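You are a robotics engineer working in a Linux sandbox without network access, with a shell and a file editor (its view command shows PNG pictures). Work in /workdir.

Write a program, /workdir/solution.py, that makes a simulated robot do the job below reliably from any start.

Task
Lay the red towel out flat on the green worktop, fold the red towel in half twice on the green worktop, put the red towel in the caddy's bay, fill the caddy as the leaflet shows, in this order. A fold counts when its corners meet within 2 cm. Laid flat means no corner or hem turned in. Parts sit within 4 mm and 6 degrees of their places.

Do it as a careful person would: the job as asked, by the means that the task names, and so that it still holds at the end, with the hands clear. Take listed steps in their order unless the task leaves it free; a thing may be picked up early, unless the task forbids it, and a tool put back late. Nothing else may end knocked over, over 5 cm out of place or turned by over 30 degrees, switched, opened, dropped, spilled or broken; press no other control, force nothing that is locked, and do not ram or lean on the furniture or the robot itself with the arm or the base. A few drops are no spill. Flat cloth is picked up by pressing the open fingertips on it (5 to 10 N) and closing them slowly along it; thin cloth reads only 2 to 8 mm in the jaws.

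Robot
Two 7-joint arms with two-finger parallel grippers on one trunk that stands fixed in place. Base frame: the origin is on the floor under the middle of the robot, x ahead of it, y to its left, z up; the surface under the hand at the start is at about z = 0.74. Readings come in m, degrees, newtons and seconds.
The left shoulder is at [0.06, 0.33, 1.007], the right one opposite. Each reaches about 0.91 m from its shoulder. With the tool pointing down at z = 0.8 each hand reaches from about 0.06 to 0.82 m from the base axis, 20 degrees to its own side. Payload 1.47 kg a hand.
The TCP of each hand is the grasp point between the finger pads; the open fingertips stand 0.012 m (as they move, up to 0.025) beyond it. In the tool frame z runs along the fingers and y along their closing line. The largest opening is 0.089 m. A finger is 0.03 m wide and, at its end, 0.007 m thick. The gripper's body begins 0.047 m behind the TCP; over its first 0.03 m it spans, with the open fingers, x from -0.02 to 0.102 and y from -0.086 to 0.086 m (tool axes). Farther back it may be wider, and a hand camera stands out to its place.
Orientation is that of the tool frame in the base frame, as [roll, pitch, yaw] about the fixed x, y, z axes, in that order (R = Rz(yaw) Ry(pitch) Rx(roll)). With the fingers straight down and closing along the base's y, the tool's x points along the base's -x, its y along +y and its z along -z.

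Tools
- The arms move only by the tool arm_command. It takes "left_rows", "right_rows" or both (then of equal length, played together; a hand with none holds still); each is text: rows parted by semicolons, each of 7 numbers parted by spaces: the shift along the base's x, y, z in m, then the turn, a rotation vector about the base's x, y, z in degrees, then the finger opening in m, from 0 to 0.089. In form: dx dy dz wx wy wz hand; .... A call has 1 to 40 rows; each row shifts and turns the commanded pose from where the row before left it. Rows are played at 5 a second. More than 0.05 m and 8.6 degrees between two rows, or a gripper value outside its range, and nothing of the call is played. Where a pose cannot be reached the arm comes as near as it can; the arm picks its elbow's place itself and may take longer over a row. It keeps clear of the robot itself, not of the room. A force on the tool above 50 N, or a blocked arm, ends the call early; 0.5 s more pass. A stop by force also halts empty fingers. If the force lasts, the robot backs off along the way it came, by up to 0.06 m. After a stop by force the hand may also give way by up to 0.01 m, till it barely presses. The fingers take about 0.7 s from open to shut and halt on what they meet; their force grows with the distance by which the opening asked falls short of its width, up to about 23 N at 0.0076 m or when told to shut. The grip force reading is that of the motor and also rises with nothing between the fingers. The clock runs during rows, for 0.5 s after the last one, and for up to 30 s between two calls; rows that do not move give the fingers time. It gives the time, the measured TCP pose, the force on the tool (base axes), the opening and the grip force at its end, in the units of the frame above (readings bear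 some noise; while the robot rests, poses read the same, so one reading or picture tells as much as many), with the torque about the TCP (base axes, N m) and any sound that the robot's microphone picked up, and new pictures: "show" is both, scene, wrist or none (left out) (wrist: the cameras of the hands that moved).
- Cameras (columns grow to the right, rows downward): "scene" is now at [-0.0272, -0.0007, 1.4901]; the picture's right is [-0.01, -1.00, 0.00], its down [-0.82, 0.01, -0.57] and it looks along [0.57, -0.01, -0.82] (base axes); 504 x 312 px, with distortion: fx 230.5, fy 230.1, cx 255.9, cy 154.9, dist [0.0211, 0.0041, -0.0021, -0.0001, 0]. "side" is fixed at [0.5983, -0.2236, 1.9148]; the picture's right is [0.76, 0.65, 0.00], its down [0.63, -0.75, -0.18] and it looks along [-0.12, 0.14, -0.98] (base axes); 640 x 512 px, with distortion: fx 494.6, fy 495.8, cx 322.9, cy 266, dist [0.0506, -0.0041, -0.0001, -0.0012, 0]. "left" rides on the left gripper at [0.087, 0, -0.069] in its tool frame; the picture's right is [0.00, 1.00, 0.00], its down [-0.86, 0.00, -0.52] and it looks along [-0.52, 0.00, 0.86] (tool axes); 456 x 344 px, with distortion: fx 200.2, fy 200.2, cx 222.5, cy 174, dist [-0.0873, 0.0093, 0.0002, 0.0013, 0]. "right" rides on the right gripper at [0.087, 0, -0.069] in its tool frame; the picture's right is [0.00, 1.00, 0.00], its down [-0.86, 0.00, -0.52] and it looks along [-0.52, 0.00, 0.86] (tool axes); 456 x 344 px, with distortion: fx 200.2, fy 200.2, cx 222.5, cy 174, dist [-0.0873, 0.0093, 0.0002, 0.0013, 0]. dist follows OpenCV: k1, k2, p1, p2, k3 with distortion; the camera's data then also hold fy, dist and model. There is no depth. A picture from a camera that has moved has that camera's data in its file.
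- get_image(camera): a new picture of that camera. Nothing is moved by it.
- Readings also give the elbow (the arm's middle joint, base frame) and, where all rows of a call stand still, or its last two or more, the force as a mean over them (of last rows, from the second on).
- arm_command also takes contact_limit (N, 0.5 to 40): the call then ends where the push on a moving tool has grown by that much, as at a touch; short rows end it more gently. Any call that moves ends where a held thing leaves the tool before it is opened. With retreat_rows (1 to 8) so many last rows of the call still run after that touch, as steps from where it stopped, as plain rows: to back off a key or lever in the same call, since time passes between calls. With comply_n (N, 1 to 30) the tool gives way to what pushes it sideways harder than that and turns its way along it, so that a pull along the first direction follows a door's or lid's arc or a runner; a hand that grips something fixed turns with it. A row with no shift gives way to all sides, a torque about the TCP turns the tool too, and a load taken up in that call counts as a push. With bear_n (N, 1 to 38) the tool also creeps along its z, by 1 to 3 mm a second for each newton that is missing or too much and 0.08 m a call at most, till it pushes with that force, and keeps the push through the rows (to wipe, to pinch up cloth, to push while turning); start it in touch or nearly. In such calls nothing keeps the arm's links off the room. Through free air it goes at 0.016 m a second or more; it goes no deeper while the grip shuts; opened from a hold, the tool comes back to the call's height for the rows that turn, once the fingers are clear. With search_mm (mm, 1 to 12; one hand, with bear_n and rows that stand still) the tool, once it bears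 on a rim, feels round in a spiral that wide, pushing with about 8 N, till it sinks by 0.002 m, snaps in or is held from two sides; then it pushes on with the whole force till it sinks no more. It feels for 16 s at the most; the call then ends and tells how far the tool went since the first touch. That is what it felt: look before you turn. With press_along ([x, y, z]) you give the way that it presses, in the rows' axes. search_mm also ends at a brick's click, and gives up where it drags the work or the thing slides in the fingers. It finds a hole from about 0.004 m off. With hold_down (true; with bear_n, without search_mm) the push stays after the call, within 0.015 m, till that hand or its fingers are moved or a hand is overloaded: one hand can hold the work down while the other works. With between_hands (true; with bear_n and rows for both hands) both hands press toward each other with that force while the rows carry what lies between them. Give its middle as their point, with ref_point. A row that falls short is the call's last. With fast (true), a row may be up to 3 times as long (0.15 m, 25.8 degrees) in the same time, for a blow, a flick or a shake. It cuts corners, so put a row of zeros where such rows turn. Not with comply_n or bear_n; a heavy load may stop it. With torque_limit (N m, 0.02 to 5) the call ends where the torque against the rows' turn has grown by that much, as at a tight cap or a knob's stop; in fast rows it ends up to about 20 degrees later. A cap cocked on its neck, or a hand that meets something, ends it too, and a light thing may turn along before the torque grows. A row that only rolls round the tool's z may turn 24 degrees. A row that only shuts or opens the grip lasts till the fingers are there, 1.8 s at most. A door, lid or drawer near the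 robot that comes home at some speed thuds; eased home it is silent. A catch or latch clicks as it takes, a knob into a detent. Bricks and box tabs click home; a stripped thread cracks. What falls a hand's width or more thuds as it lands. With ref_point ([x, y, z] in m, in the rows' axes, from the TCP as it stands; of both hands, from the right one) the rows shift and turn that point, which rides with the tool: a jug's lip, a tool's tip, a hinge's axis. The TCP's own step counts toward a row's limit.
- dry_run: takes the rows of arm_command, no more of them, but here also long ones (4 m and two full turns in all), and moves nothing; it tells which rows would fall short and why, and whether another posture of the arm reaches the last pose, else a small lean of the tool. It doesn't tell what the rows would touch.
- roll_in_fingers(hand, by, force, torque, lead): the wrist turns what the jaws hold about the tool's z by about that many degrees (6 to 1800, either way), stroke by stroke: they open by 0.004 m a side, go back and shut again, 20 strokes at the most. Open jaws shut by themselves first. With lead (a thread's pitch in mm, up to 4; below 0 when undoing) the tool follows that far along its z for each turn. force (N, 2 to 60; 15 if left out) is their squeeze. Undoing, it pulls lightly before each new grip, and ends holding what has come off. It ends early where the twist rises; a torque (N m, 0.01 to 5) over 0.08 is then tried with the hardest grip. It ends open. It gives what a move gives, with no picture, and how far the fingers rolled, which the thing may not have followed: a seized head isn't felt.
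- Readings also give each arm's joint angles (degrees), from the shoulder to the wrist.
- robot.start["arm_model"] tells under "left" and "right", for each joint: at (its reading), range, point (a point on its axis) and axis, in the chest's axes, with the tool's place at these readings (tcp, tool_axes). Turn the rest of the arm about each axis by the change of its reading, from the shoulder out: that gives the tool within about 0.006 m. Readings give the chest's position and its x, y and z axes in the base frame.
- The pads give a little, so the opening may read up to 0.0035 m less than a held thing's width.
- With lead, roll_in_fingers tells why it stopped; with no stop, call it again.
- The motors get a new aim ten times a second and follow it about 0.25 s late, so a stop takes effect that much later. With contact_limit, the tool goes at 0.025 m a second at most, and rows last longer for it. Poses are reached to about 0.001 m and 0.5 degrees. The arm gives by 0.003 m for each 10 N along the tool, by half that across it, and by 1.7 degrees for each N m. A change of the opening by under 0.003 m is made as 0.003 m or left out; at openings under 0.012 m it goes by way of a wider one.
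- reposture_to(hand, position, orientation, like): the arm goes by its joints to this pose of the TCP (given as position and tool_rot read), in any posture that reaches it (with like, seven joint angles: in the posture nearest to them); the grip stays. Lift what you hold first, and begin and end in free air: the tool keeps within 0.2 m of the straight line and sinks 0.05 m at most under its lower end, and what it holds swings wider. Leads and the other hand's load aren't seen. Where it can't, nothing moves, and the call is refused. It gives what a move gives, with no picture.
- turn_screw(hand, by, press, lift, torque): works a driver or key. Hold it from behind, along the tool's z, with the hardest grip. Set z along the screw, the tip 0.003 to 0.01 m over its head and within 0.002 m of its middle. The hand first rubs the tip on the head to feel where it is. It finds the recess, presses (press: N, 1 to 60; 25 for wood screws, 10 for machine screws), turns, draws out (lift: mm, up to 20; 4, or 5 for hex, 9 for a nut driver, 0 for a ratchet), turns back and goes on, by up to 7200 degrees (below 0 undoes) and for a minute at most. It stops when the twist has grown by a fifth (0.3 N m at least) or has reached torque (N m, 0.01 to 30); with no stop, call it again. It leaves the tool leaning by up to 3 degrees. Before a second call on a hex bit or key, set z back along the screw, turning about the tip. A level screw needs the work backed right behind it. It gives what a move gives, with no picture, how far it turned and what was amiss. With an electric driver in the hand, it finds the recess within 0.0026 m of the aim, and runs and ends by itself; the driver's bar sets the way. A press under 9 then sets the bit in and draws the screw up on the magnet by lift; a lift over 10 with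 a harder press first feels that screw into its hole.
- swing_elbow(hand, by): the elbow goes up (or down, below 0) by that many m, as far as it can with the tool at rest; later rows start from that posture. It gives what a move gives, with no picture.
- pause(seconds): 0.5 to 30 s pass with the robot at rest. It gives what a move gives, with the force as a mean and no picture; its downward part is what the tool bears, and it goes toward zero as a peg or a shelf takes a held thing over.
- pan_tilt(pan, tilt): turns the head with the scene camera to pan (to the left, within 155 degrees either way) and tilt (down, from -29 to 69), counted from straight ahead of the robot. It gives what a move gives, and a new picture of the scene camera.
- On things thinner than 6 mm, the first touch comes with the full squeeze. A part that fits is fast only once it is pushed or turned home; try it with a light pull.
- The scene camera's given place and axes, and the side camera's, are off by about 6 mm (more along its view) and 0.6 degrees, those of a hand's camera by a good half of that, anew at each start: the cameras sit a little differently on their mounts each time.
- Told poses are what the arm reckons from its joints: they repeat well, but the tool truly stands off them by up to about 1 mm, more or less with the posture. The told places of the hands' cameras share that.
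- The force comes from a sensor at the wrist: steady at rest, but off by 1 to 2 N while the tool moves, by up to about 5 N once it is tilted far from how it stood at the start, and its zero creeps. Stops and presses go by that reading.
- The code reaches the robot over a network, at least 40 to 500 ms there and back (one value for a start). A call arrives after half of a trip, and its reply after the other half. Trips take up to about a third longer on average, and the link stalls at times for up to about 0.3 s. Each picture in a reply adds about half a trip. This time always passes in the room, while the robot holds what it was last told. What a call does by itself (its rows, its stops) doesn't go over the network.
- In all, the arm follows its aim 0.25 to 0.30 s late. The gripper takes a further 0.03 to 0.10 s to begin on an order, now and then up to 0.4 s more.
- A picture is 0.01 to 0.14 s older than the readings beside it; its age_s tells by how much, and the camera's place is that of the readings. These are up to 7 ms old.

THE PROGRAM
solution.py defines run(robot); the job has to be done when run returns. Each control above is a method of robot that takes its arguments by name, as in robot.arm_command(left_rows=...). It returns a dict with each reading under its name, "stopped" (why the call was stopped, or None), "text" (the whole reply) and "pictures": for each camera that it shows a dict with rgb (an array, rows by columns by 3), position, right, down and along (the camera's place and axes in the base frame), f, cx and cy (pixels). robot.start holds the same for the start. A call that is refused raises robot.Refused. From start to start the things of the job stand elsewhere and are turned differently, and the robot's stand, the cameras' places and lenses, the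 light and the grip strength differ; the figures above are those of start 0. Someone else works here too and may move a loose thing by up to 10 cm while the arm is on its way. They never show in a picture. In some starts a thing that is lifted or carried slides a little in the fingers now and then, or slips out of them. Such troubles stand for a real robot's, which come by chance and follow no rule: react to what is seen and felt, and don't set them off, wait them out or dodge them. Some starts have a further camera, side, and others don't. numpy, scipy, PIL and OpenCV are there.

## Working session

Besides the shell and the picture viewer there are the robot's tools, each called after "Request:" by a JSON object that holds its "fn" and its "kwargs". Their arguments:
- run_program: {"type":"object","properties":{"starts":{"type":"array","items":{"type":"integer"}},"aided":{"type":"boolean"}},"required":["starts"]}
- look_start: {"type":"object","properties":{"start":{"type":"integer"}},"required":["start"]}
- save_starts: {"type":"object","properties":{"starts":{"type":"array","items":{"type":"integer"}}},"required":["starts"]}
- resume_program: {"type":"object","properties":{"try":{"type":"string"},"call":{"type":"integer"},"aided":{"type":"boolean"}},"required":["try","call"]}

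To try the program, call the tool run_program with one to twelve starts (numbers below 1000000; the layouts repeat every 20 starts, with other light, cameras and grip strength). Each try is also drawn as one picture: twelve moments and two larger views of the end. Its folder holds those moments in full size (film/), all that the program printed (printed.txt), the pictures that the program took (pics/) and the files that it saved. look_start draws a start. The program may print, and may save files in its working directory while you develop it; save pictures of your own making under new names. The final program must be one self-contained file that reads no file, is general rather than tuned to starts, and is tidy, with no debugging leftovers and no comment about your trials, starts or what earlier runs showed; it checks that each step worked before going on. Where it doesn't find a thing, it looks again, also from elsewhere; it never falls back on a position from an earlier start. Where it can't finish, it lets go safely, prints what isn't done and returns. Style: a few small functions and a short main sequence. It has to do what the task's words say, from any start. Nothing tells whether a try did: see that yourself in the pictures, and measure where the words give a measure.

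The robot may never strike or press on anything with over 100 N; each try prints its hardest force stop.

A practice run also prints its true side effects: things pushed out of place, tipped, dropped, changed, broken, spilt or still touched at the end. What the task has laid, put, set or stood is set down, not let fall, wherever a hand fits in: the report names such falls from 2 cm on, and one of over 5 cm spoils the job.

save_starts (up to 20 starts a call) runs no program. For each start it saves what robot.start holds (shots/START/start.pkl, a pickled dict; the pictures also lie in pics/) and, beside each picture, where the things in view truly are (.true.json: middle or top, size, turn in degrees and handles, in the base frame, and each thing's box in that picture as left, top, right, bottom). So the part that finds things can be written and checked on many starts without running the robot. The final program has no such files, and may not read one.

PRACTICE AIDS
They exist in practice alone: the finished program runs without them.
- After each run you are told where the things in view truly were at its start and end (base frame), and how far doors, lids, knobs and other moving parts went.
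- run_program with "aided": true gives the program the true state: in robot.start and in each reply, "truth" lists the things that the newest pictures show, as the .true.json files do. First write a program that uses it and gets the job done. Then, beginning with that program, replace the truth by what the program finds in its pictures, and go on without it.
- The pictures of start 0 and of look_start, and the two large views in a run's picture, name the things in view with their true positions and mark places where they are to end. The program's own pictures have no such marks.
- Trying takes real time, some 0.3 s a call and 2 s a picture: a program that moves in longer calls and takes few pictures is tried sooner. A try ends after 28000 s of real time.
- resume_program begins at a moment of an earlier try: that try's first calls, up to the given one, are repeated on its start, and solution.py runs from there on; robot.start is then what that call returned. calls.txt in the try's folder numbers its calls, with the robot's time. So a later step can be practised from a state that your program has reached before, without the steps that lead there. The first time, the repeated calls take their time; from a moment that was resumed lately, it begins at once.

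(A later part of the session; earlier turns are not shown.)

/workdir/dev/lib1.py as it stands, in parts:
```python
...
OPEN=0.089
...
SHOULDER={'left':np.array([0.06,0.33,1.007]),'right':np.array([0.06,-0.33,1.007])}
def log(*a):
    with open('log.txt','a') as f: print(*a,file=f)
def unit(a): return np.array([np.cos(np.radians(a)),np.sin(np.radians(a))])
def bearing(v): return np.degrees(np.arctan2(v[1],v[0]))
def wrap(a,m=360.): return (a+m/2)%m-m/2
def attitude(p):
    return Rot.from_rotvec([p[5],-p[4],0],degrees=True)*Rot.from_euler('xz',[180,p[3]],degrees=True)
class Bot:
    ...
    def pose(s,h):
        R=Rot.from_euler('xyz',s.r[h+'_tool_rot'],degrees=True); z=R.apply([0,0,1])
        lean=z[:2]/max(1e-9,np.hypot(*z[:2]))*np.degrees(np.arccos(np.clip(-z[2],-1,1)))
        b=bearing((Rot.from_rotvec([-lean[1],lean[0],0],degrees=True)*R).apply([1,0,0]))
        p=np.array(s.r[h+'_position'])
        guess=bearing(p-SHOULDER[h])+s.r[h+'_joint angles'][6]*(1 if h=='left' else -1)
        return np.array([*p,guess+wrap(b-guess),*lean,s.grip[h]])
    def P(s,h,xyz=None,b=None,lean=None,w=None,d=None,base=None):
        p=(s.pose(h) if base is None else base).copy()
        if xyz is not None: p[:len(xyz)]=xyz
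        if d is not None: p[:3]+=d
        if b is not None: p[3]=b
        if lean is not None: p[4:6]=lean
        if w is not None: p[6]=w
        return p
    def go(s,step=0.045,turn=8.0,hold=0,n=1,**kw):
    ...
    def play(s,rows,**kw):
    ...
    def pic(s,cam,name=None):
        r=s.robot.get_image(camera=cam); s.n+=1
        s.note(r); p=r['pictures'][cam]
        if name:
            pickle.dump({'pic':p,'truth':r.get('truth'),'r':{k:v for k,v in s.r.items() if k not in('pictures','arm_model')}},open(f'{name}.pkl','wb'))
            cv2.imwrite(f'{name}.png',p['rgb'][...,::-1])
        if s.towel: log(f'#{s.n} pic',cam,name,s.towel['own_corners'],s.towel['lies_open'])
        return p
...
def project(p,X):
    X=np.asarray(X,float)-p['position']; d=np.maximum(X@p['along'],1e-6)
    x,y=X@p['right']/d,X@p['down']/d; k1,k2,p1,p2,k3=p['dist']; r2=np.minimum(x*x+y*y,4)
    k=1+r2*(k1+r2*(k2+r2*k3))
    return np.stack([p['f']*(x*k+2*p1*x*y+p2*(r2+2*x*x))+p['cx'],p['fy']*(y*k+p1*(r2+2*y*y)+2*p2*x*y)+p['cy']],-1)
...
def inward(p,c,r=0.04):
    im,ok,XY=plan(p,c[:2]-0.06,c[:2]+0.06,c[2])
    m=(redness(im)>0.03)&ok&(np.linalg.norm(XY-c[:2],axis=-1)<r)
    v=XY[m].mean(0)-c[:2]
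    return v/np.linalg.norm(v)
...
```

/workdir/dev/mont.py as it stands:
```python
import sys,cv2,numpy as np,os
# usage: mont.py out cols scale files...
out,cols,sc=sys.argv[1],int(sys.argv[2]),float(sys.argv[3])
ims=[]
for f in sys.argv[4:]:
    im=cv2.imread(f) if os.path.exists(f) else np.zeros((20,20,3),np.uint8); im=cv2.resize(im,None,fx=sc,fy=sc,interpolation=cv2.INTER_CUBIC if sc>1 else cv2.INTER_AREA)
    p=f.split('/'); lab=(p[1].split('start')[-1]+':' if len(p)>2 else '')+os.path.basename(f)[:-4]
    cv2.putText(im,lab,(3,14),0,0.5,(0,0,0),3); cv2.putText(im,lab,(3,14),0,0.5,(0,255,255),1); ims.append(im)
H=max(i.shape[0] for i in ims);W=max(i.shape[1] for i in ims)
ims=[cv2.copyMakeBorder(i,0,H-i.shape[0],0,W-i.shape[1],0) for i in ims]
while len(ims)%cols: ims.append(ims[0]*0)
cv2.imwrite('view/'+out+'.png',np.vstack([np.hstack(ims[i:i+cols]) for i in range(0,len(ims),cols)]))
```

View /workdir/view/a.png

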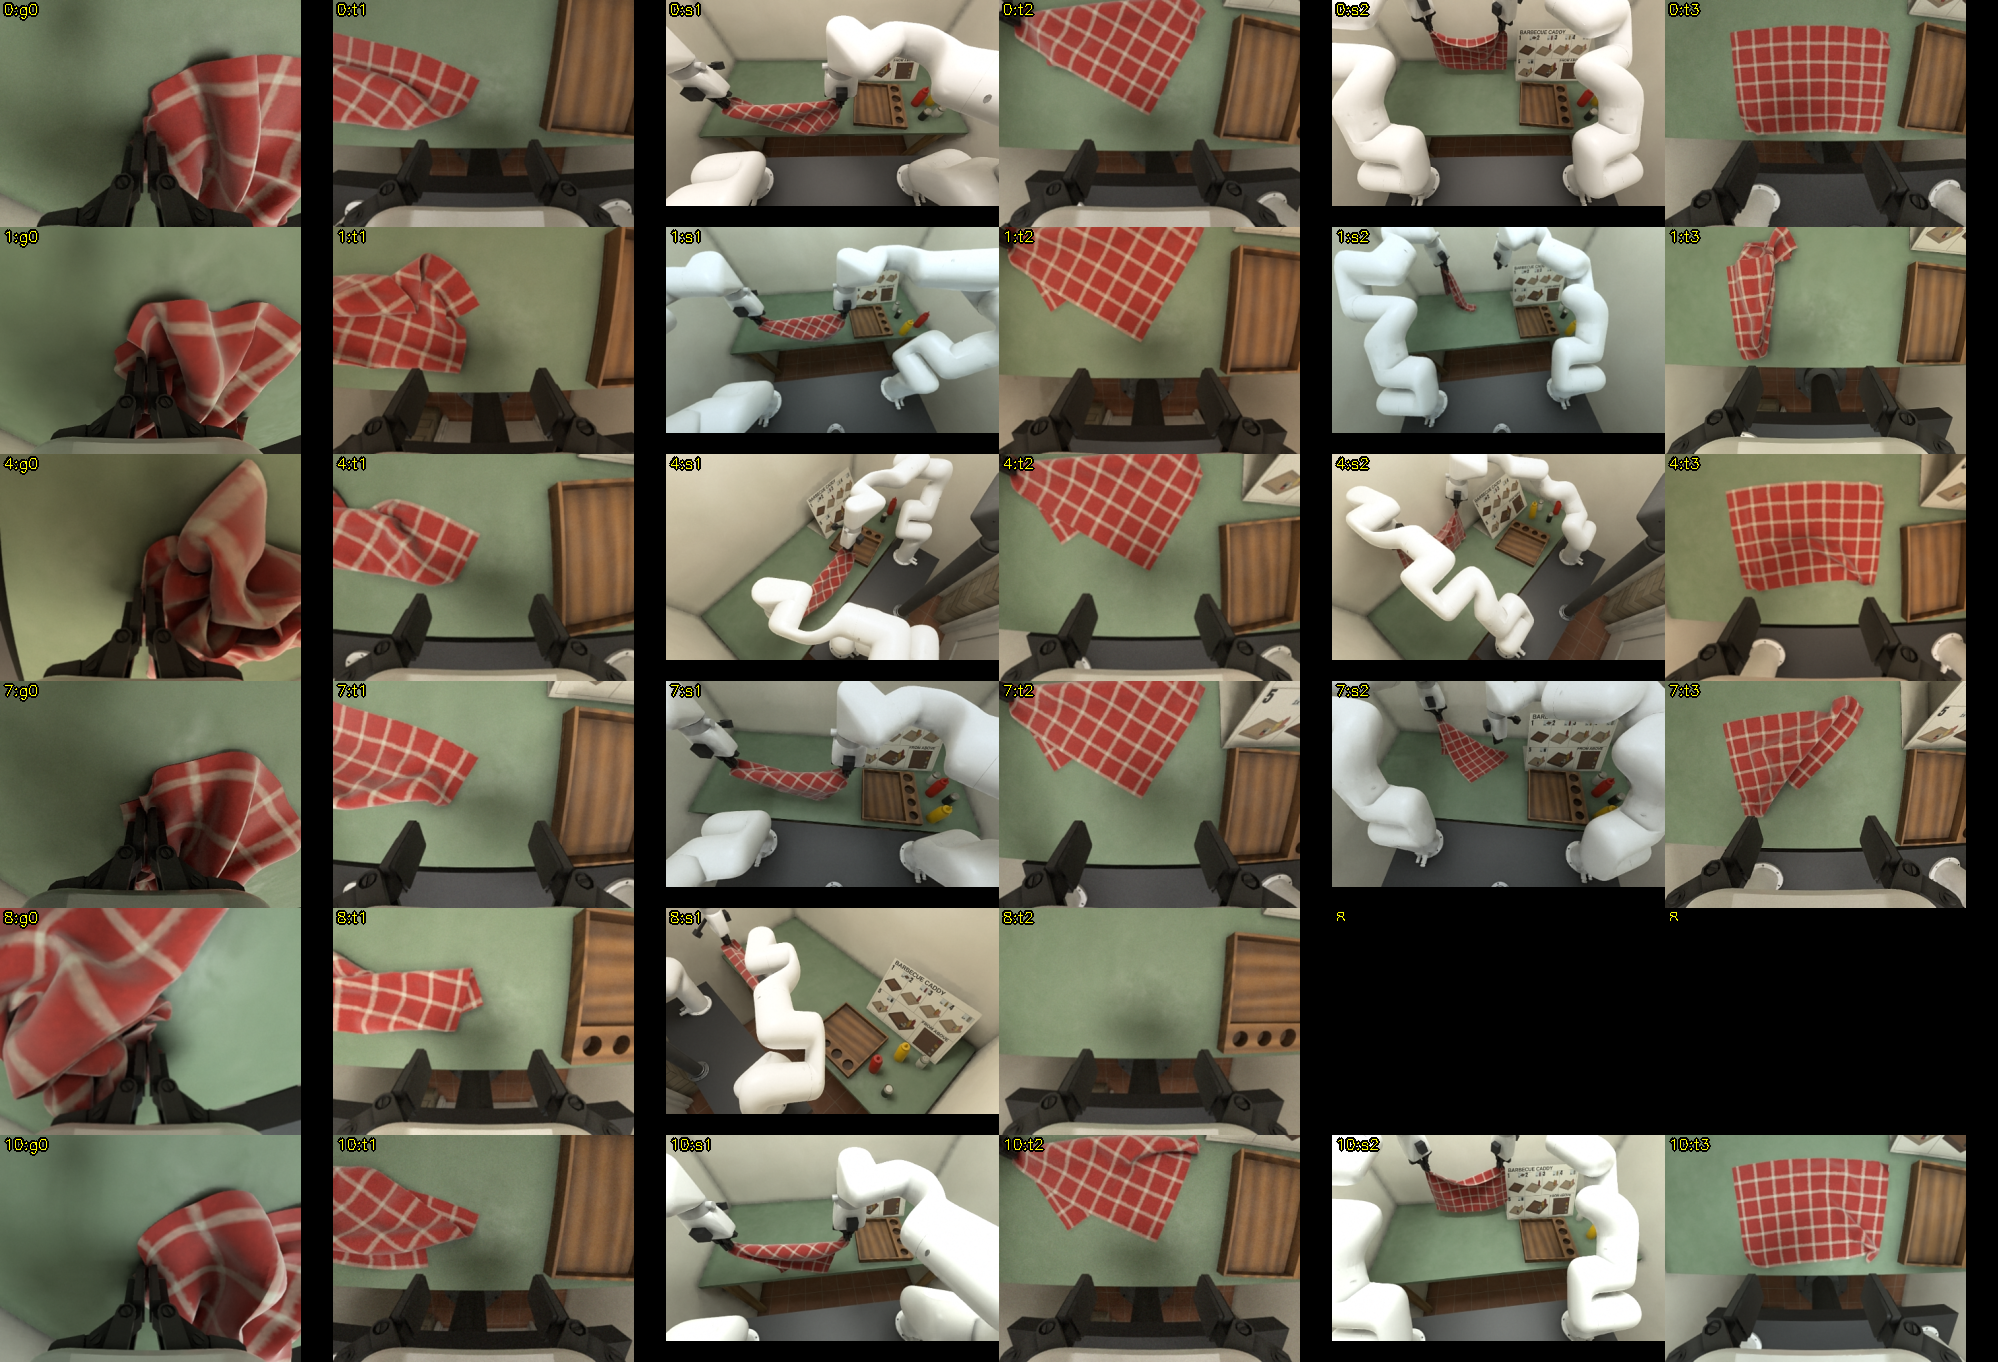

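```bash
cd /workdir; python3 dev/mont.py a 3 1.25 runs/006_start{0,1,7}/g2.png runs/006_start{0,4,10}/t3.png; grep "#16" runs/006_start8/log.txt; grep -E "#2[0-3] " runs/006_start{1,7}/log.txt | cut -c1-200
```

```text
#16 t=35.4 (2.1/8s) r15 L [0.329 0.304 1.04 ] [-179    0    0] F[0.4, -2.6, -0.4] w0.0035 j[  43  -48  -26  139  -18   86 -153] R [ 0.329 -0.104  1.036] [0 0 0] F[-0.5, 2.7, -0.3] w0.0039 j[-84  37 137 128 -24  81  63] stopped in row 1 (left hand): the arm was blocked (forearm on somethin
runs/006_start1/log.txt:#20 pic right t2 [[0.471, 0.019, 0.745], [0.728, -0.124, 0.741], [0.547, 0.237, 0.742], [0.717, 0.335, 0.741]] 0.61
runs/006_start1/log.txt:#21 t=49.5 (4.1/15s) r15 R [0.502 0.027 0.767] [-76   0   0] F[0.4, -0.2, 0.1] w0.0397 j[  6  42  38 103 -35  48 137] 
runs/006_start1/log.txt:#22 t=51.6 (2.1/10s) r7 R [0.521 0.033 0.766] [-76   0   0] F[-0.8, -0.1, 6.2] w0.0016 j[  7  45  38  98 -34  50 135] 
runs/006_start1/log.txt:#23 pic right g2 [[0.512, 0.031, 0.74], [0.724, -0.122, 0.741], [0.547, 0.237, 0.742], [0.717, 0.335, 0.741]] 0.59
runs/006_start7/log.txt:#20 pic right t2 [[0.364, 0.095, 0.743], [0.616, -0.049, 0.741], [0.432, 0.305, 0.743], [0.62, 0.426, 0.744]] 0.61
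runs/006_start7/log.txt:#21 t=44.8 (3.8/15s) r15 R [0.394 0.107 0.767] [-71   0   0] F[-0.2, 0.2, 0.0] w0.0398 j[ 35  33  19 109 -16  41 134] 
runs/006_start7/log.txt:#22 t=46.9 (2.1/9s) r7 R [0.414 0.114 0.766] [-71   0   0] F[-1.8, -0.7, 6.5] w0.0016 j[ 35  36  18 104 -16  42 133] 
runs/006_start7/log.txt:#23 pic right g2 [[0.403, 0.11, 0.74], [0.615, -0.048, 0.741], [0.432, 0.305, 0.743], [0.62, 0.426, 0.744]] 0.59
```

View /workdir/view/a.png

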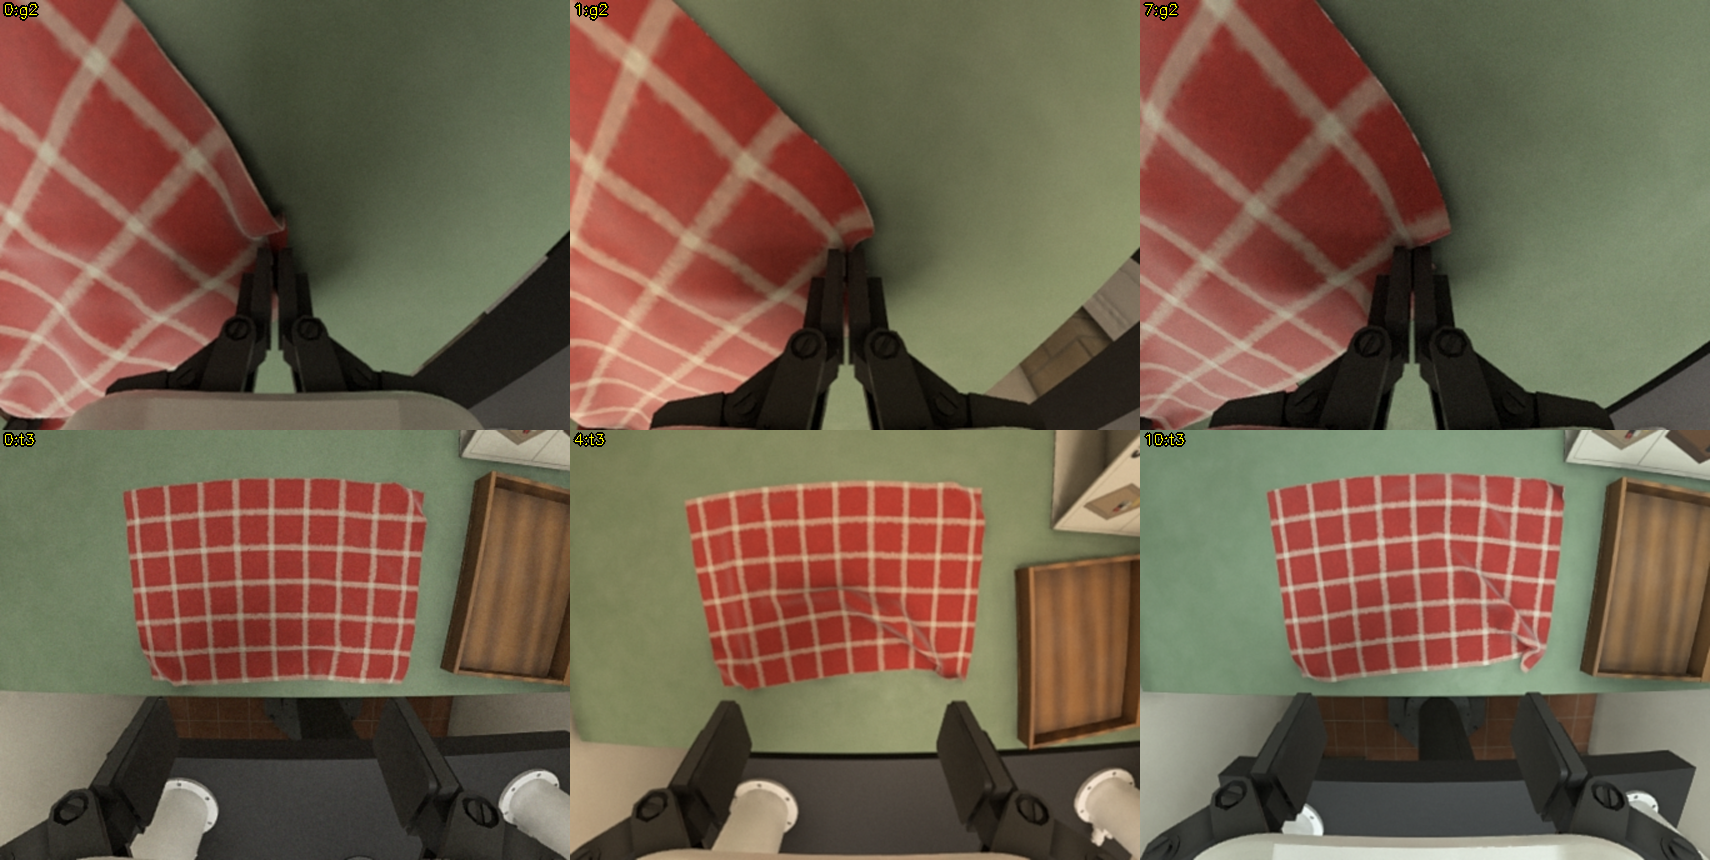

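```bash
cd /workdir; cat >> dev/lib1.py <<'EOF'
def start_no():
    import os,re
    return int(re.findall(r'start(\d+)',os.getcwd())[-1])
def settle(b,h,xyz):
    R=attitude([0,0,0,0,20,0]); az=bearing(np.array(xyz)-SHOULDER[h])*(-1 if h=='left' else 1)
    b.r=b.robot.reposture_to(hand=h,position=list(xyz),orientation=list(R.as_euler('xyz',degrees=True)),like=[az,-30,0,135,0,60,az]); b.n+=1
    log('#',b.n,'reposture',b.r['time_s'],b.r[h+'_joint angles'])
def grab(b,h,mid,be,w0,shift=(0,0),force=7,dw=0.007):
    b.go(**{h:[b.P(h,[*mid,0.83],be,(0,0),w0),b.P(h,[*mid,0.785],be,(0,0),w0),b.P(h,[*mid,0.7675],be,(0,0),w0)]})
    ws=[w0,w0]+list(np.arange(w0-dw,0.0125,-dw))+[0,0]; dd=-np.diff([w0]+ws)/w0
    b.play({h:[[*(np.array(shift)*d),0,0,0,0,w] for w,d in zip(ws,dd)]},bear_n=force)
def ungrab(b,h,w1,shift=(0,0),force=3):
    ws=[0,0,0.013]+list(np.arange(0.02,w1+0.004,0.007)); dd=np.diff([0]+ws)/w1
    b.play({h:[[*(np.array(shift)*d),0,0,0,0,w] for w,d in zip(ws,dd)]},bear_n=force)
EOF
cat > dev/e5.py <<'EOF'
V=[('across',.025,.03),('across',.025,.04),('across',.035,.04),('across',.035,.055),('across',.05,.04),('across',.05,.055),
   ('along',.012,.04),('along',.012,.055),('along',.025,.04),('along',.025,.055),('edge',.012,.04),('edge',.025,.04)]
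def run(robot):
    b=Bot(robot); L='left'; k=start_no()//20
    mode,s,w0=V[k]; log(V[k])
    settle(b,L,[0.42,0.39,1.0])
    p=b.pic(L)
    for i in (3,1):
        A=np.array(b.towel['own_corners'])[i]; v=inward(p,A,0.03)
        if mode=='across': mid=A[:2]+v*s; cl=unit(bearing(v)+90); sh=np.zeros(2)
        elif mode=='along': mid=A[:2]+v*(s+w0/2); cl=v; sh=v*w0/2
        else: cl=unit(bearing(v)+45); mid=A[:2]+cl*(s+w0/2)+unit(bearing(v)-45)*0.022; sh=cl*w0/2
        be=wrap(bearing(cl)+90,180)
        grab(b,L,mid,be,w0,sh)
        q=b.pose(L); wd=b.r['left_grip_width']
        b.go(left=b.P(L,d=[0,0,0.06]),step=0.03)
        b.pic(L,f'g{i}'); wd2=b.r['left_grip_width']
        b.go(left=b.P(L,[*q[:2],0.769]),step=0.02)
        ungrab(b,L,w0+0.005,-sh)
        b.go(left=[b.P(L,d=[0,0,0.05]),b.P(L,[*A[:2],0.83],w=OPEN)])
        b.pic(L,f'r{i}'); B=np.array(b.towel['own_corners'])[i]
        log('RES',V[k],i,wd,wd2,'tip shift in/side/z',round((B-A)[:2]@v,3),round((B-A)[:2]@unit(bearing(v)+90),3),B[2])
        if i==3:
            b.go(left=[b.P(L,[*(A[:2]+v*0.06),0.80],wrap(bearing(v)+90,180),w=0),b.P(L,[*(A[:2]+v*0.06),0.769],wrap(bearing(v)+90,180),w=0)])
            b.play({L:[[0]*7]*2+[[*(-v*0.01),0,0,0,0,0]]*7},bear_n=2)
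            b.go(left=[b.P(L,d=[0,0,0.05]),b.P(L,[*A[:2],0.83],w=OPEN)])
            b.pic(L,f'w{i}'); C=np.array(b.towel['own_corners'])[i]
            log('RES   wiped',round((C-A)[:2]@v,3),round((C-A)[:2]@unit(bearing(v)+90),3),C[2])
            b.go(left=b.P(L,d=[0,0,0.05]))
EOF
cat dev/lib1.py dev/e5.py > solution.py
```

```text
(no output)
```

Request:
{"fn": "run_program", "kwargs": {"starts": [0,20,40,60,80,100,120,140,160,180,200,220], "aided": true}}

```text
start 0: the program ran to its end; ended at 45 s after 23 calls; force stops 0; side effects: none; picture: runs/007_start0/film.png
truly, at the start (base frame, m): red towel middle [0.486, 0.391, 0.755], its own corners [[0.424, 0.437, 0.741], [0.395, 0.29, 0.742], [0.565, 0.272, 0.741], [0.647, 0.469, 0.741]], 37% lying open; green worktop top [0.56, 0.0, 0.74], turned 90.0 degrees; caddy's bay top [0.453, -0.216, 0.746], turned -96.0 degrees; barbecue caddy middle [0.45, -0.25, 0.757], turned -96.0 degrees; ketchup bottle middle [0.454, -0.467, 0.818], turned -83.0 degrees; mustard bottle middle [0.458, -0.546, 0.818], turned -80.0 degrees; salt pot middle [0.379, -0.552, 0.781], turned 153.0 degrees; pepper pot middle [0.361, -0.473, 0.781], turned -17.0 degrees; leaflet middle [0.729, -0.312, 0.873], turned -90.0 degrees
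truly, at the end (base frame, m): red towel middle [0.499, 0.399, 0.754], its own corners [[0.423, 0.437, 0.741], [0.382, 0.286, 0.741], [0.58, 0.247, 0.741], [0.687, 0.515, 0.741]], 48% lying open; green worktop top [0.56, 0.0, 0.74], turned 90.0 degrees; caddy's bay top [0.453, -0.216, 0.746], turned -96.0 degrees; barbecue caddy middle [0.45, -0.25, 0.757], turned -96.0 degrees; ketchup bottle middle [0.454, -0.467, 0.818], turned -83.0 degrees; mustard bottle middle [0.458, -0.546, 0.818], turned -80.0 degrees; salt pot middle [0.379, -0.552, 0.781], turned 153.0 degrees; pepper pot middle [0.361, -0.473, 0.781], turned -17.0 degrees; leaflet middle [0.729, -0.312, 0.873], turned -90.0 degrees

start 20: the program ran to its end; ended at 57 s after 23 calls; force stops 0; side effects: none; picture: runs/007_start20/film.png
truly, at the start (base frame, m): red towel middle [0.486, 0.391, 0.755], its own corners [[0.424, 0.437, 0.741], [0.395, 0.29, 0.742], [0.565, 0.272, 0.741], [0.647, 0.469, 0.741]], 37% lying open; green worktop top [0.56, 0.0, 0.74], turned 90.0 degrees; caddy's bay top [0.453, -0.216, 0.746], turned -96.0 degrees; barbecue caddy middle [0.45, -0.25, 0.757], turned -96.0 degrees; ketchup bottle middle [0.454, -0.467, 0.818], turned -83.0 degrees; mustard bottle middle [0.458, -0.546, 0.818], turned -80.0 degrees; salt pot middle [0.379, -0.552, 0.781], turned 153.0 degrees; pepper pot middle [0.361, -0.473, 0.781], turned -17.0 degrees; leaflet middle [0.729, -0.312, 0.873], turned -90.0 degrees
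truly, at the end (base frame, m): red towel middle [0.509, 0.409, 0.754], its own corners [[0.422, 0.438, 0.741], [0.391, 0.288, 0.741], [0.626, 0.272, 0.741], [0.692, 0.533, 0.741]], 48% lying open; green worktop top [0.56, 0.0, 0.74], turned 90.0 degrees; caddy's bay top [0.453, -0.216, 0.746], turned -96.0 degrees; barbecue caddy middle [0.45, -0.25, 0.757], turned -96.0 degrees; ketchup bottle middle [0.454, -0.467, 0.818], turned -83.0 degrees; mustard bottle middle [0.458, -0.546, 0.818], turned -80.0 degrees; salt pot middle [0.379, -0.552, 0.781], turned 153.0 degrees; pepper pot middle [0.361, -0.473, 0.781], turned -17.0 degrees; leaflet middle [0.729, -0.312, 0.873], turned -90.0 degrees

start 40: the program ran to its end; ended at 43 s after 23 calls; force stops 0; side effects: none; picture: runs/007_start40/film.png
truly, at the start (base frame, m): red towel middle [0.486, 0.391, 0.755], its own corners [[0.424, 0.437, 0.741], [0.395, 0.29, 0.742], [0.565, 0.272, 0.741], [0.647, 0.468, 0.741]], 37% lying open; green worktop top [0.56, 0.0, 0.74], turned 90.0 degrees; caddy's bay top [0.453, -0.216, 0.746], turned -96.0 degrees; barbecue caddy middle [0.449, -0.25, 0.757], turned -96.0 degrees; ketchup bottle middle [0.454, -0.467, 0.818], turned -83.0 degrees; mustard bottle middle [0.457, -0.547, 0.818], turned -80.0 degrees; salt pot middle [0.379, -0.552, 0.781], turned 153.0 degrees; pepper pot middle [0.361, -0.473, 0.781], turned -17.0 degrees; leaflet middle [0.729, -0.312, 0.873], turned -90.0 degrees
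truly, at the end (base frame, m): red towel middle [0.513, 0.409, 0.753], its own corners [[0.423, 0.437, 0.741], [0.392, 0.29, 0.741], [0.597, 0.261, 0.741], [0.71, 0.522, 0.741]], 48% lying open; green worktop top [0.56, 0.0, 0.74], turned 90.0 degrees; caddy's bay top [0.453, -0.216, 0.746], turned -96.0 degrees; barbecue caddy middle [0.449, -0.25, 0.757], turned -96.0 degrees; ketchup bottle middle [0.454, -0.467, 0.818], turned -83.0 degrees; mustard bottle middle [0.457, -0.547, 0.818], turned -80.0 degrees; salt pot middle [0.379, -0.552, 0.781], turned 153.0 degrees; pepper pot middle [0.361, -0.473, 0.781], turned -17.0 degrees; leaflet middle [0.729, -0.312, 0.873], turned -90.0 degrees

start 60: the program ran to its end; ended at 56 s after 23 calls; force stops 0; side effects: none; picture: runs/007_start60/film.png
truly, at the start (base frame, m): red towel middle [0.486, 0.391, 0.755], its own corners [[0.424, 0.437, 0.741], [0.395, 0.29, 0.742], [0.565, 0.272, 0.741], [0.647, 0.469, 0.741]], 37% lying open; green worktop top [0.56, 0.0, 0.74], turned 90.0 degrees; caddy's bay top [0.453, -0.216, 0.746], turned -96.0 degrees; barbecue caddy middle [0.45, -0.25, 0.757], turned -96.0 degrees; ketchup bottle middle [0.454, -0.467, 0.818], turned -83.0 degrees; mustard bottle middle [0.458, -0.546, 0.818], turned -80.0 degrees; salt pot middle [0.379, -0.552, 0.781], turned 153.0 degrees; pepper pot middle [0.361, -0.473, 0.781], turned -17.0 degrees; leaflet middle [0.729, -0.312, 0.873], turned -90.0 degrees
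truly, at the end (base frame, m): red towel middle [0.505, 0.406, 0.754], its own corners [[0.424, 0.438, 0.741], [0.392, 0.286, 0.748], [0.595, 0.258, 0.741], [0.691, 0.529, 0.742]], 46% lying open; green worktop top [0.56, 0.0, 0.74], turned 90.0 degrees; caddy's bay top [0.453, -0.216, 0.746], turned -96.0 degrees; barbecue caddy middle [0.45, -0.25, 0.757], turned -96.0 degrees; ketchup bottle middle [0.454, -0.467, 0.818], turned -83.0 degrees; mustard bottle middle [0.458, -0.546, 0.818], turned -80.0 degrees; salt pot middle [0.379, -0.552, 0.781], turned 153.0 degrees; pepper pot middle [0.361, -0.473, 0.781], turned -17.0 degrees; leaflet middle [0.729, -0.312, 0.873], turned -90.0 degrees

start 80: the program ran to its end; ended at 54 s after 23 calls; force stops 0; side effects: none; picture: runs/007_start80/film.png
truly, at the start (base frame, m): red towel middle [0.486, 0.391, 0.755], its own corners [[0.424, 0.437, 0.741], [0.395, 0.29, 0.742], [0.565, 0.272, 0.741], [0.647, 0.469, 0.741]], 37% lying open; green worktop top [0.56, 0.0, 0.74], turned 90.0 degrees; caddy's bay top [0.453, -0.216, 0.746], turned -96.0 degrees; barbecue caddy middle [0.45, -0.25, 0.757], turned -96.0 degrees; ketchup bottle middle [0.454, -0.467, 0.818], turned -83.0 degrees; mustard bottle middle [0.458, -0.546, 0.818], turned -80.0 degrees; salt pot middle [0.379, -0.552, 0.781], turned 153.0 degrees; pepper pot middle [0.361, -0.473, 0.781], turned -17.0 degrees; leaflet middle [0.729, -0.312, 0.873], turned -90.0 degrees
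truly, at the end (base frame, m): red towel middle [0.496, 0.396, 0.754], its own corners [[0.423, 0.438, 0.741], [0.389, 0.284, 0.741], [0.565, 0.242, 0.741], [0.67, 0.481, 0.741]], 46% lying open; green worktop top [0.56, 0.0, 0.74], turned 90.0 degrees; caddy's bay top [0.453, -0.216, 0.746], turned -96.0 degrees; barbecue caddy middle [0.45, -0.25, 0.757], turned -96.0 degrees; ketchup bottle middle [0.454, -0.467, 0.818], turned -83.0 degrees; mustard bottle middle [0.458, -0.546, 0.818], turned -80.0 degrees; salt pot middle [0.379, -0.552, 0.781], turned 153.0 degrees; pepper pot middle [0.361, -0.473, 0.781], turned -17.0 degrees; leaflet middle [0.729, -0.312, 0.873], turned -90.0 degrees

start 100: the program ran to its end; ended at 46 s after 23 calls; force stops 0; side effects: none; picture: runs/007_start100/film.png
truly, at the start (base frame, m): red towel middle [0.486, 0.391, 0.755], its own corners [[0.424, 0.437, 0.741], [0.395, 0.29, 0.742], [0.565, 0.272, 0.741], [0.647, 0.469, 0.741]], 37% lying open; green worktop top [0.56, 0.0, 0.74], turned 90.0 degrees; caddy's bay top [0.453, -0.216, 0.746], turned -96.0 degrees; barbecue caddy middle [0.45, -0.25, 0.757], turned -96.0 degrees; ketchup bottle middle [0.454, -0.467, 0.818], turned -83.0 degrees; mustard bottle middle [0.458, -0.546, 0.818], turned -80.0 degrees; salt pot middle [0.379, -0.552, 0.781], turned 153.0 degrees; pepper pot middle [0.361, -0.473, 0.781], turned -17.0 degrees; leaflet middle [0.729, -0.312, 0.873], turned -90.0 degrees
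truly, at the end (base frame, m): red towel middle [0.498, 0.397, 0.754], its own corners [[0.418, 0.439, 0.741], [0.392, 0.291, 0.755], [0.577, 0.248, 0.741], [0.686, 0.516, 0.741]], 45% lying open; green worktop top [0.56, 0.0, 0.74], turned 90.0 degrees; caddy's bay top [0.453, -0.216, 0.746], turned -96.0 degrees; barbecue caddy middle [0.45, -0.25, 0.757], turned -96.0 degrees; ketchup bottle middle [0.454, -0.467, 0.818], turned -83.0 degrees; mustard bottle middle [0.458, -0.546, 0.818], turned -80.0 degrees; salt pot middle [0.379, -0.552, 0.781], turned 153.0 degrees; pepper pot middle [0.361, -0.473, 0.781], turned -17.0 degrees; leaflet middle [0.729, -0.312, 0.873], turned -90.0 degrees

start 120: the program ran to its end; ended at 34 s after 23 calls; force stops 0; side effects: none; picture: runs/007_start120/film.png
truly, at the start (base frame, m): red towel middle [0.486, 0.391, 0.755], its own corners [[0.424, 0.437, 0.741], [0.395, 0.29, 0.742], [0.565, 0.272, 0.741], [0.647, 0.469, 0.741]], 37% lying open; green worktop top [0.56, 0.0, 0.74], turned 90.0 degrees; caddy's bay top [0.453, -0.216, 0.746], turned -96.0 degrees; barbecue caddy middle [0.45, -0.25, 0.757], turned -96.0 degrees; ketchup bottle middle [0.454, -0.467, 0.818], turned -83.0 degrees; mustard bottle middle [0.458, -0.546, 0.818], turned -80.0 degrees; salt pot middle [0.379, -0.552, 0.781], turned 153.0 degrees; pepper pot middle [0.361, -0.473, 0.781], turned -17.0 degrees; leaflet middle [0.729, -0.312, 0.873], turned -90.0 degrees
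truly, at the end (base frame, m): red towel middle [0.502, 0.402, 0.754], its own corners [[0.423, 0.438, 0.741], [0.391, 0.3, 0.741], [0.574, 0.248, 0.741], [0.69, 0.509, 0.742]], 47% lying open; green worktop top [0.56, 0.0, 0.74], turned 90.0 degrees; caddy's bay top [0.453, -0.216, 0.746], turned -96.0 degrees; barbecue caddy middle [0.45, -0.25, 0.757], turned -96.0 degrees; ketchup bottle middle [0.454, -0.467, 0.818], turned -83.0 degrees; mustard bottle middle [0.458, -0.546, 0.818], turned -80.0 degrees; salt pot middle [0.379, -0.552, 0.781], turned 153.0 degrees; pepper pot middle [0.361, -0.473, 0.781], turned -17.0 degrees; leaflet middle [0.729, -0.312, 0.873], turned -90.0 degrees

start 140: the program ran to its end; ended at 37 s after 23 calls; force stops 0; side effects: none; picture: runs/007_start140/film.png
truly, at the start (base frame, m): red towel middle [0.486, 0.391, 0.755], its own corners [[0.424, 0.437, 0.741], [0.395, 0.29, 0.742], [0.565, 0.272, 0.741], [0.647, 0.469, 0.741]], 37% lying open; green worktop top [0.56, 0.0, 0.74], turned 90.0 degrees; caddy's bay top [0.453, -0.216, 0.746], turned -96.0 degrees; barbecue caddy middle [0.45, -0.25, 0.757], turned -96.0 degrees; ketchup bottle middle [0.454, -0.467, 0.818], turned -83.0 degrees; mustard bottle middle [0.458, -0.546, 0.818], turned -80.0 degrees; salt pot middle [0.379, -0.552, 0.781], turned 153.0 degrees; pepper pot middle [0.361, -0.473, 0.781], turned -17.0 degrees
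truly, at the end (base frame, m): red towel middle [0.512, 0.407, 0.753], its own corners [[0.422, 0.438, 0.741], [0.4, 0.302, 0.741], [0.619, 0.262, 0.741], [0.694, 0.512, 0.741]], 48% lying open; green worktop top [0.56, 0.0, 0.74], turned 90.0 degrees; caddy's bay top [0.453, -0.216, 0.746], turned -96.0 degrees; barbecue caddy middle [0.45, -0.25, 0.757], turned -96.0 degrees; ketchup bottle middle [0.454, -0.467, 0.818], turned -83.0 degrees; mustard bottle middle [0.458, -0.546, 0.818], turned -80.0 degrees; salt pot middle [0.379, -0.552, 0.781], turned 153.0 degrees; pepper pot middle [0.361, -0.473, 0.781], turned -17.0 degrees

start 160: the program ran to its end; ended at 33 s after 23 calls; force stops 0; side effects: none; picture: runs/007_start160/film.png
truly, at the start (base frame, m): red towel middle [0.486, 0.391, 0.755], its own corners [[0.424, 0.437, 0.741], [0.395, 0.29, 0.742], [0.565, 0.272, 0.741], [0.647, 0.468, 0.741]], 37% lying open; green worktop top [0.56, 0.0, 0.74], turned 90.0 degrees; caddy's bay top [0.453, -0.216, 0.746], turned -96.0 degrees; barbecue caddy middle [0.449, -0.25, 0.757], turned -96.0 degrees; ketchup bottle middle [0.454, -0.467, 0.818], turned -83.0 degrees; mustard bottle middle [0.457, -0.547, 0.818], turned -80.0 degrees; salt pot middle [0.379, -0.552, 0.781], turned 153.0 degrees; pepper pot middle [0.361, -0.473, 0.781], turned -17.0 degrees; leaflet middle [0.729, -0.312, 0.873], turned -90.0 degrees
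truly, at the end (base frame, m): red towel middle [0.513, 0.407, 0.753], its own corners [[0.423, 0.437, 0.741], [0.395, 0.299, 0.741], [0.6, 0.259, 0.741], [0.699, 0.524, 0.745]], 49% lying open; green worktop top [0.56, 0.0, 0.74], turned 90.0 degrees; caddy's bay top [0.453, -0.216, 0.746], turned -96.0 degrees; barbecue caddy middle [0.449, -0.25, 0.757], turned -96.0 degrees; ketchup bottle middle [0.454, -0.467, 0.818], turned -83.0 degrees; mustard bottle middle [0.457, -0.547, 0.818], turned -80.0 degrees; salt pot middle [0.379, -0.552, 0.781], turned 153.0 degrees; pepper pot middle [0.361, -0.473, 0.781], turned -17.0 degrees; leaflet middle [0.729, -0.312, 0.873], turned -90.0 degrees

start 180: the program ran to its end; ended at 43 s after 23 calls; force stops 0; side effects: none; picture: runs/007_start180/film.png
truly, at the start (base frame, m): red towel middle [0.486, 0.391, 0.755], its own corners [[0.424, 0.437, 0.741], [0.395, 0.29, 0.742], [0.565, 0.272, 0.741], [0.647, 0.468, 0.741]], 37% lying open; green worktop top [0.56, 0.0, 0.74], turned 90.0 degrees; caddy's bay top [0.453, -0.216, 0.746], turned -96.0 degrees; barbecue caddy middle [0.449, -0.25, 0.757], turned -96.0 degrees; ketchup bottle middle [0.454, -0.467, 0.818], turned -83.0 degrees; mustard bottle middle [0.457, -0.547, 0.818], turned -80.0 degrees; salt pot middle [0.379, -0.552, 0.781], turned 153.0 degrees; pepper pot middle [0.361, -0.473, 0.781], turned -17.0 degrees
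truly, at the end (base frame, m): red towel middle [0.502, 0.401, 0.753], its own corners [[0.409, 0.435, 0.741], [0.402, 0.315, 0.741], [0.581, 0.247, 0.741], [0.685, 0.514, 0.741]], 45% lying open; green worktop top [0.56, 0.0, 0.74], turned 90.0 degrees; caddy's bay top [0.453, -0.216, 0.746], turned -96.0 degrees; barbecue caddy middle [0.449, -0.25, 0.757], turned -96.0 degrees; ketchup bottle middle [0.454, -0.467, 0.818], turned -83.0 degrees; mustard bottle middle [0.457, -0.547, 0.818], turned -80.0 degrees; salt pot middle [0.379, -0.552, 0.781], turned 153.0 degrees; pepper pot middle [0.361, -0.473, 0.781], turned -17.0 degrees

start 200: the program ran to its end; ended at 35 s after 23 calls; force stops 0; side effects: none; picture: runs/007_start200/film.png
truly, at the start (base frame, m): red towel middle [0.486, 0.391, 0.755], its own corners [[0.424, 0.437, 0.741], [0.395, 0.29, 0.742], [0.565, 0.272, 0.741], [0.647, 0.468, 0.741]], 37% lying open; green worktop top [0.56, 0.0, 0.74], turned 90.0 degrees; caddy's bay top [0.453, -0.216, 0.746], turned -96.0 degrees; barbecue caddy middle [0.449, -0.25, 0.757], turned -96.0 degrees; ketchup bottle middle [0.454, -0.467, 0.818], turned -83.0 degrees; mustard bottle middle [0.457, -0.547, 0.818], turned -80.0 degrees; salt pot middle [0.379, -0.552, 0.781], turned 153.0 degrees; pepper pot middle [0.361, -0.473, 0.781], turned -17.0 degrees; leaflet middle [0.729, -0.312, 0.873], turned -90.0 degrees
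truly, at the end (base frame, m): red towel middle [0.513, 0.411, 0.753], its own corners [[0.421, 0.444, 0.741], [0.397, 0.306, 0.741], [0.585, 0.252, 0.741], [0.718, 0.506, 0.741]], 49% lying open; green worktop top [0.56, 0.0, 0.74], turned 90.0 degrees; caddy's bay top [0.453, -0.216, 0.746], turned -96.0 degrees; barbecue caddy middle [0.449, -0.25, 0.757], turned -96.0 degrees; ketchup bottle middle [0.454, -0.467, 0.818], turned -83.0 degrees; mustard bottle middle [0.457, -0.547, 0.818], turned -80.0 degrees; salt pot middle [0.379, -0.552, 0.781], turned 153.0 degrees; pepper pot middle [0.361, -0.473, 0.781], turned -17.0 degrees; leaflet middle [0.729, -0.312, 0.873], turned -90.0 degrees

start 220: the program ran to its end; ended at 34 s after 23 calls; force stops 0; side effects: none; picture: runs/007_start220/film.png
truly, at the start (base frame, m): red towel middle [0.486, 0.391, 0.755], its own corners [[0.424, 0.437, 0.741], [0.395, 0.29, 0.742], [0.565, 0.272, 0.741], [0.647, 0.468, 0.741]], 37% lying open; green worktop top [0.56, 0.0, 0.74], turned 90.0 degrees; caddy's bay top [0.453, -0.216, 0.746], turned -96.0 degrees; barbecue caddy middle [0.449, -0.25, 0.757], turned -96.0 degrees; ketchup bottle middle [0.454, -0.467, 0.818], turned -83.0 degrees; mustard bottle middle [0.457, -0.547, 0.818], turned -80.0 degrees; salt pot middle [0.379, -0.552, 0.781], turned 153.0 degrees; pepper pot middle [0.361, -0.473, 0.781], turned -17.0 degrees; leaflet middle [0.729, -0.312, 0.873], turned -90.0 degrees
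truly, at the end (base frame, m): red towel middle [0.51, 0.407, 0.754], its own corners [[0.423, 0.44, 0.741], [0.387, 0.291, 0.741], [0.591, 0.254, 0.741], [0.693, 0.518, 0.741]], 47% lying open; green worktop top [0.56, 0.0, 0.74], turned 90.0 degrees; caddy's bay top [0.453, -0.216, 0.746], turned -96.0 degrees; barbecue caddy middle [0.449, -0.25, 0.757], turned -96.0 degrees; ketchup bottle middle [0.454, -0.467, 0.818], turned -83.0 degrees; mustard bottle middle [0.457, -0.547, 0.818], turned -80.0 degrees; salt pot middle [0.379, -0.552, 0.781], turned 153.0 degrees; pepper pot middle [0.361, -0.473, 0.781], turned -17.0 degrees; leaflet middle [0.729, -0.312, 0.873], turned -90.0 degrees
```

```bash
cd /workdir; for k in $(seq 0 20 220); do grep -h RES runs/007_start$k/log.txt | tr '\n' '|' | sed 's/RES//g; s/tip shift in.side.z//g'; echo; done
cat > dev/crop.py <<'EOF'
import sys,pickle,numpy as np,cv2
sys.path.insert(0,'dev'); from lib1 import *
rows=[]
for name,i in (('r3',3),('w3',3),('r1',1)):
    ims=[]
    for k in range(0,240,20):
        d=pickle.load(open(f'runs/007_start{k}/{name}.pkl','rb')); c=np.array([t for t in d['truth'] if t['name']=='red towel'][0]['own_corners'][i])
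        u,v=project(d['pic'],c).astype(int); im=cv2.copyMakeBorder(d['pic']['rgb'],70,70,70,70,0)[v:v+140,u:u+140]
        im=cv2.resize(im,(230,230)); cv2.putText(im,f'{name} {k//20}',(3,15),0,.6,(255,255,0),2); ims.append(im)
    rows+=[np.hstack(ims[:6]),np.hstack(ims[6:])]
cv2.imwrite('view/a.png',np.vstack(rows)[...,::-1])
EOF
python3 dev/crop.py; head -4 runs/007_start0/log.txt | cut -c1-200
```

```text
 ('across', 0.025, 0.03) 3 0.0 0.0  -0.01 0.006 0.741|   wiped -0.061 0.001 0.741| ('across', 0.025, 0.03) 1 0.0015 0.0015  -0.011 0.007 0.741|
 ('across', 0.025, 0.04) 3 0.0017 0.0017  -0.004 0.006 0.741|   wiped -0.077 -0.011 0.741| ('across', 0.025, 0.04) 1 0.002 0.002  -0.004 0.001 0.741|
 ('across', 0.035, 0.04) 3 0.0017 0.0017  -0.014 0.014 0.741|   wiped -0.083 0.004 0.741| ('across', 0.035, 0.04) 1 0.0 0.0  -0.001 0.0 0.741|
 ('across', 0.035, 0.055) 3 0.0032 0.0032  -0.009 0.011 0.744|   wiped -0.074 0.005 0.742| ('across', 0.035, 0.055) 1 0.0029 0.0029  -0.005 -0.002 0.748|
 ('across', 0.05, 0.04) 3 0.0021 0.0018  0.023 0.014 0.741|   wiped -0.023 0.011 0.741| ('across', 0.05, 0.04) 1 0.0018 0.0018  -0.009 0.001 0.741|
 ('across', 0.05, 0.055) 3 0.0032 0.002  -0.007 0.0 0.741|   wiped -0.061 -0.002 0.741| ('across', 0.05, 0.055) 1 0.0024 0.0024  -0.001 0.003 0.755|
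 ('along', 0.012, 0.04) 3 0.0031 0.0027  -0.015 -0.002 0.742|   wiped -0.059 -0.005 0.742| ('along', 0.012, 0.04) 1 0.0027 0.0027  0.007 0.007 0.741|
 ('along', 0.012, 0.055) 3 0.0029 0.0029  0.009 0.005 0.742|   wiped -0.064 0.002 0.741| ('along', 0.012, 0.055) 1 0.0029 0.0029  0.013 0.001 0.741|
 ('along', 0.025, 0.04) 3 0.0027 0.0027  0.0 -0.006 0.741|   wiped -0.076 -0.004 0.745| ('along', 0.025, 0.04) 1 0.0032 0.0024  0.007 0.004 0.741|
 ('along', 0.025, 0.055) 3 0.0029 0.0029  0.014 -0.001 0.741|   wiped -0.059 -0.008 0.741| ('along', 0.025, 0.055) 1 0.0036 0.0036  0.025 0.006 0.741|
 ('edge', 0.012, 0.04) 3 0.0032 0.0032  0.001 0.013 0.741|   wiped -0.08 0.007 0.741| ('edge', 0.012, 0.04) 1 0.0051 0.0019  0.015 0.003 0.741|
 ('edge', 0.025, 0.04) 3 0.0019 0.0019  0.003 -0.027 0.741|   wiped -0.067 0.01 0.741| ('edge', 0.025, 0.04) 1 0.0028 0.0028  -0.005 0.005 0.741|
('across', 0.025, 0.03)
# 1 reposture 3.4 [-21.6, -37.4, 9.1, 150.3, 13.8, 47.9, -20.9]
#2 pic left None [[0.424, 0.437, 0.741], [0.395, 0.29, 0.742], [0.565, 0.272, 0.741], [0.647, 0.469, 0.741]] 0.37
#3 t=7.0 (3.6/4s) r11 L [0.631 0.45  0.768] [50  0  0] F[0.0, 0.1, 0.3] w0.0304 j[-23  37  12 100 -11  44  45] 
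```

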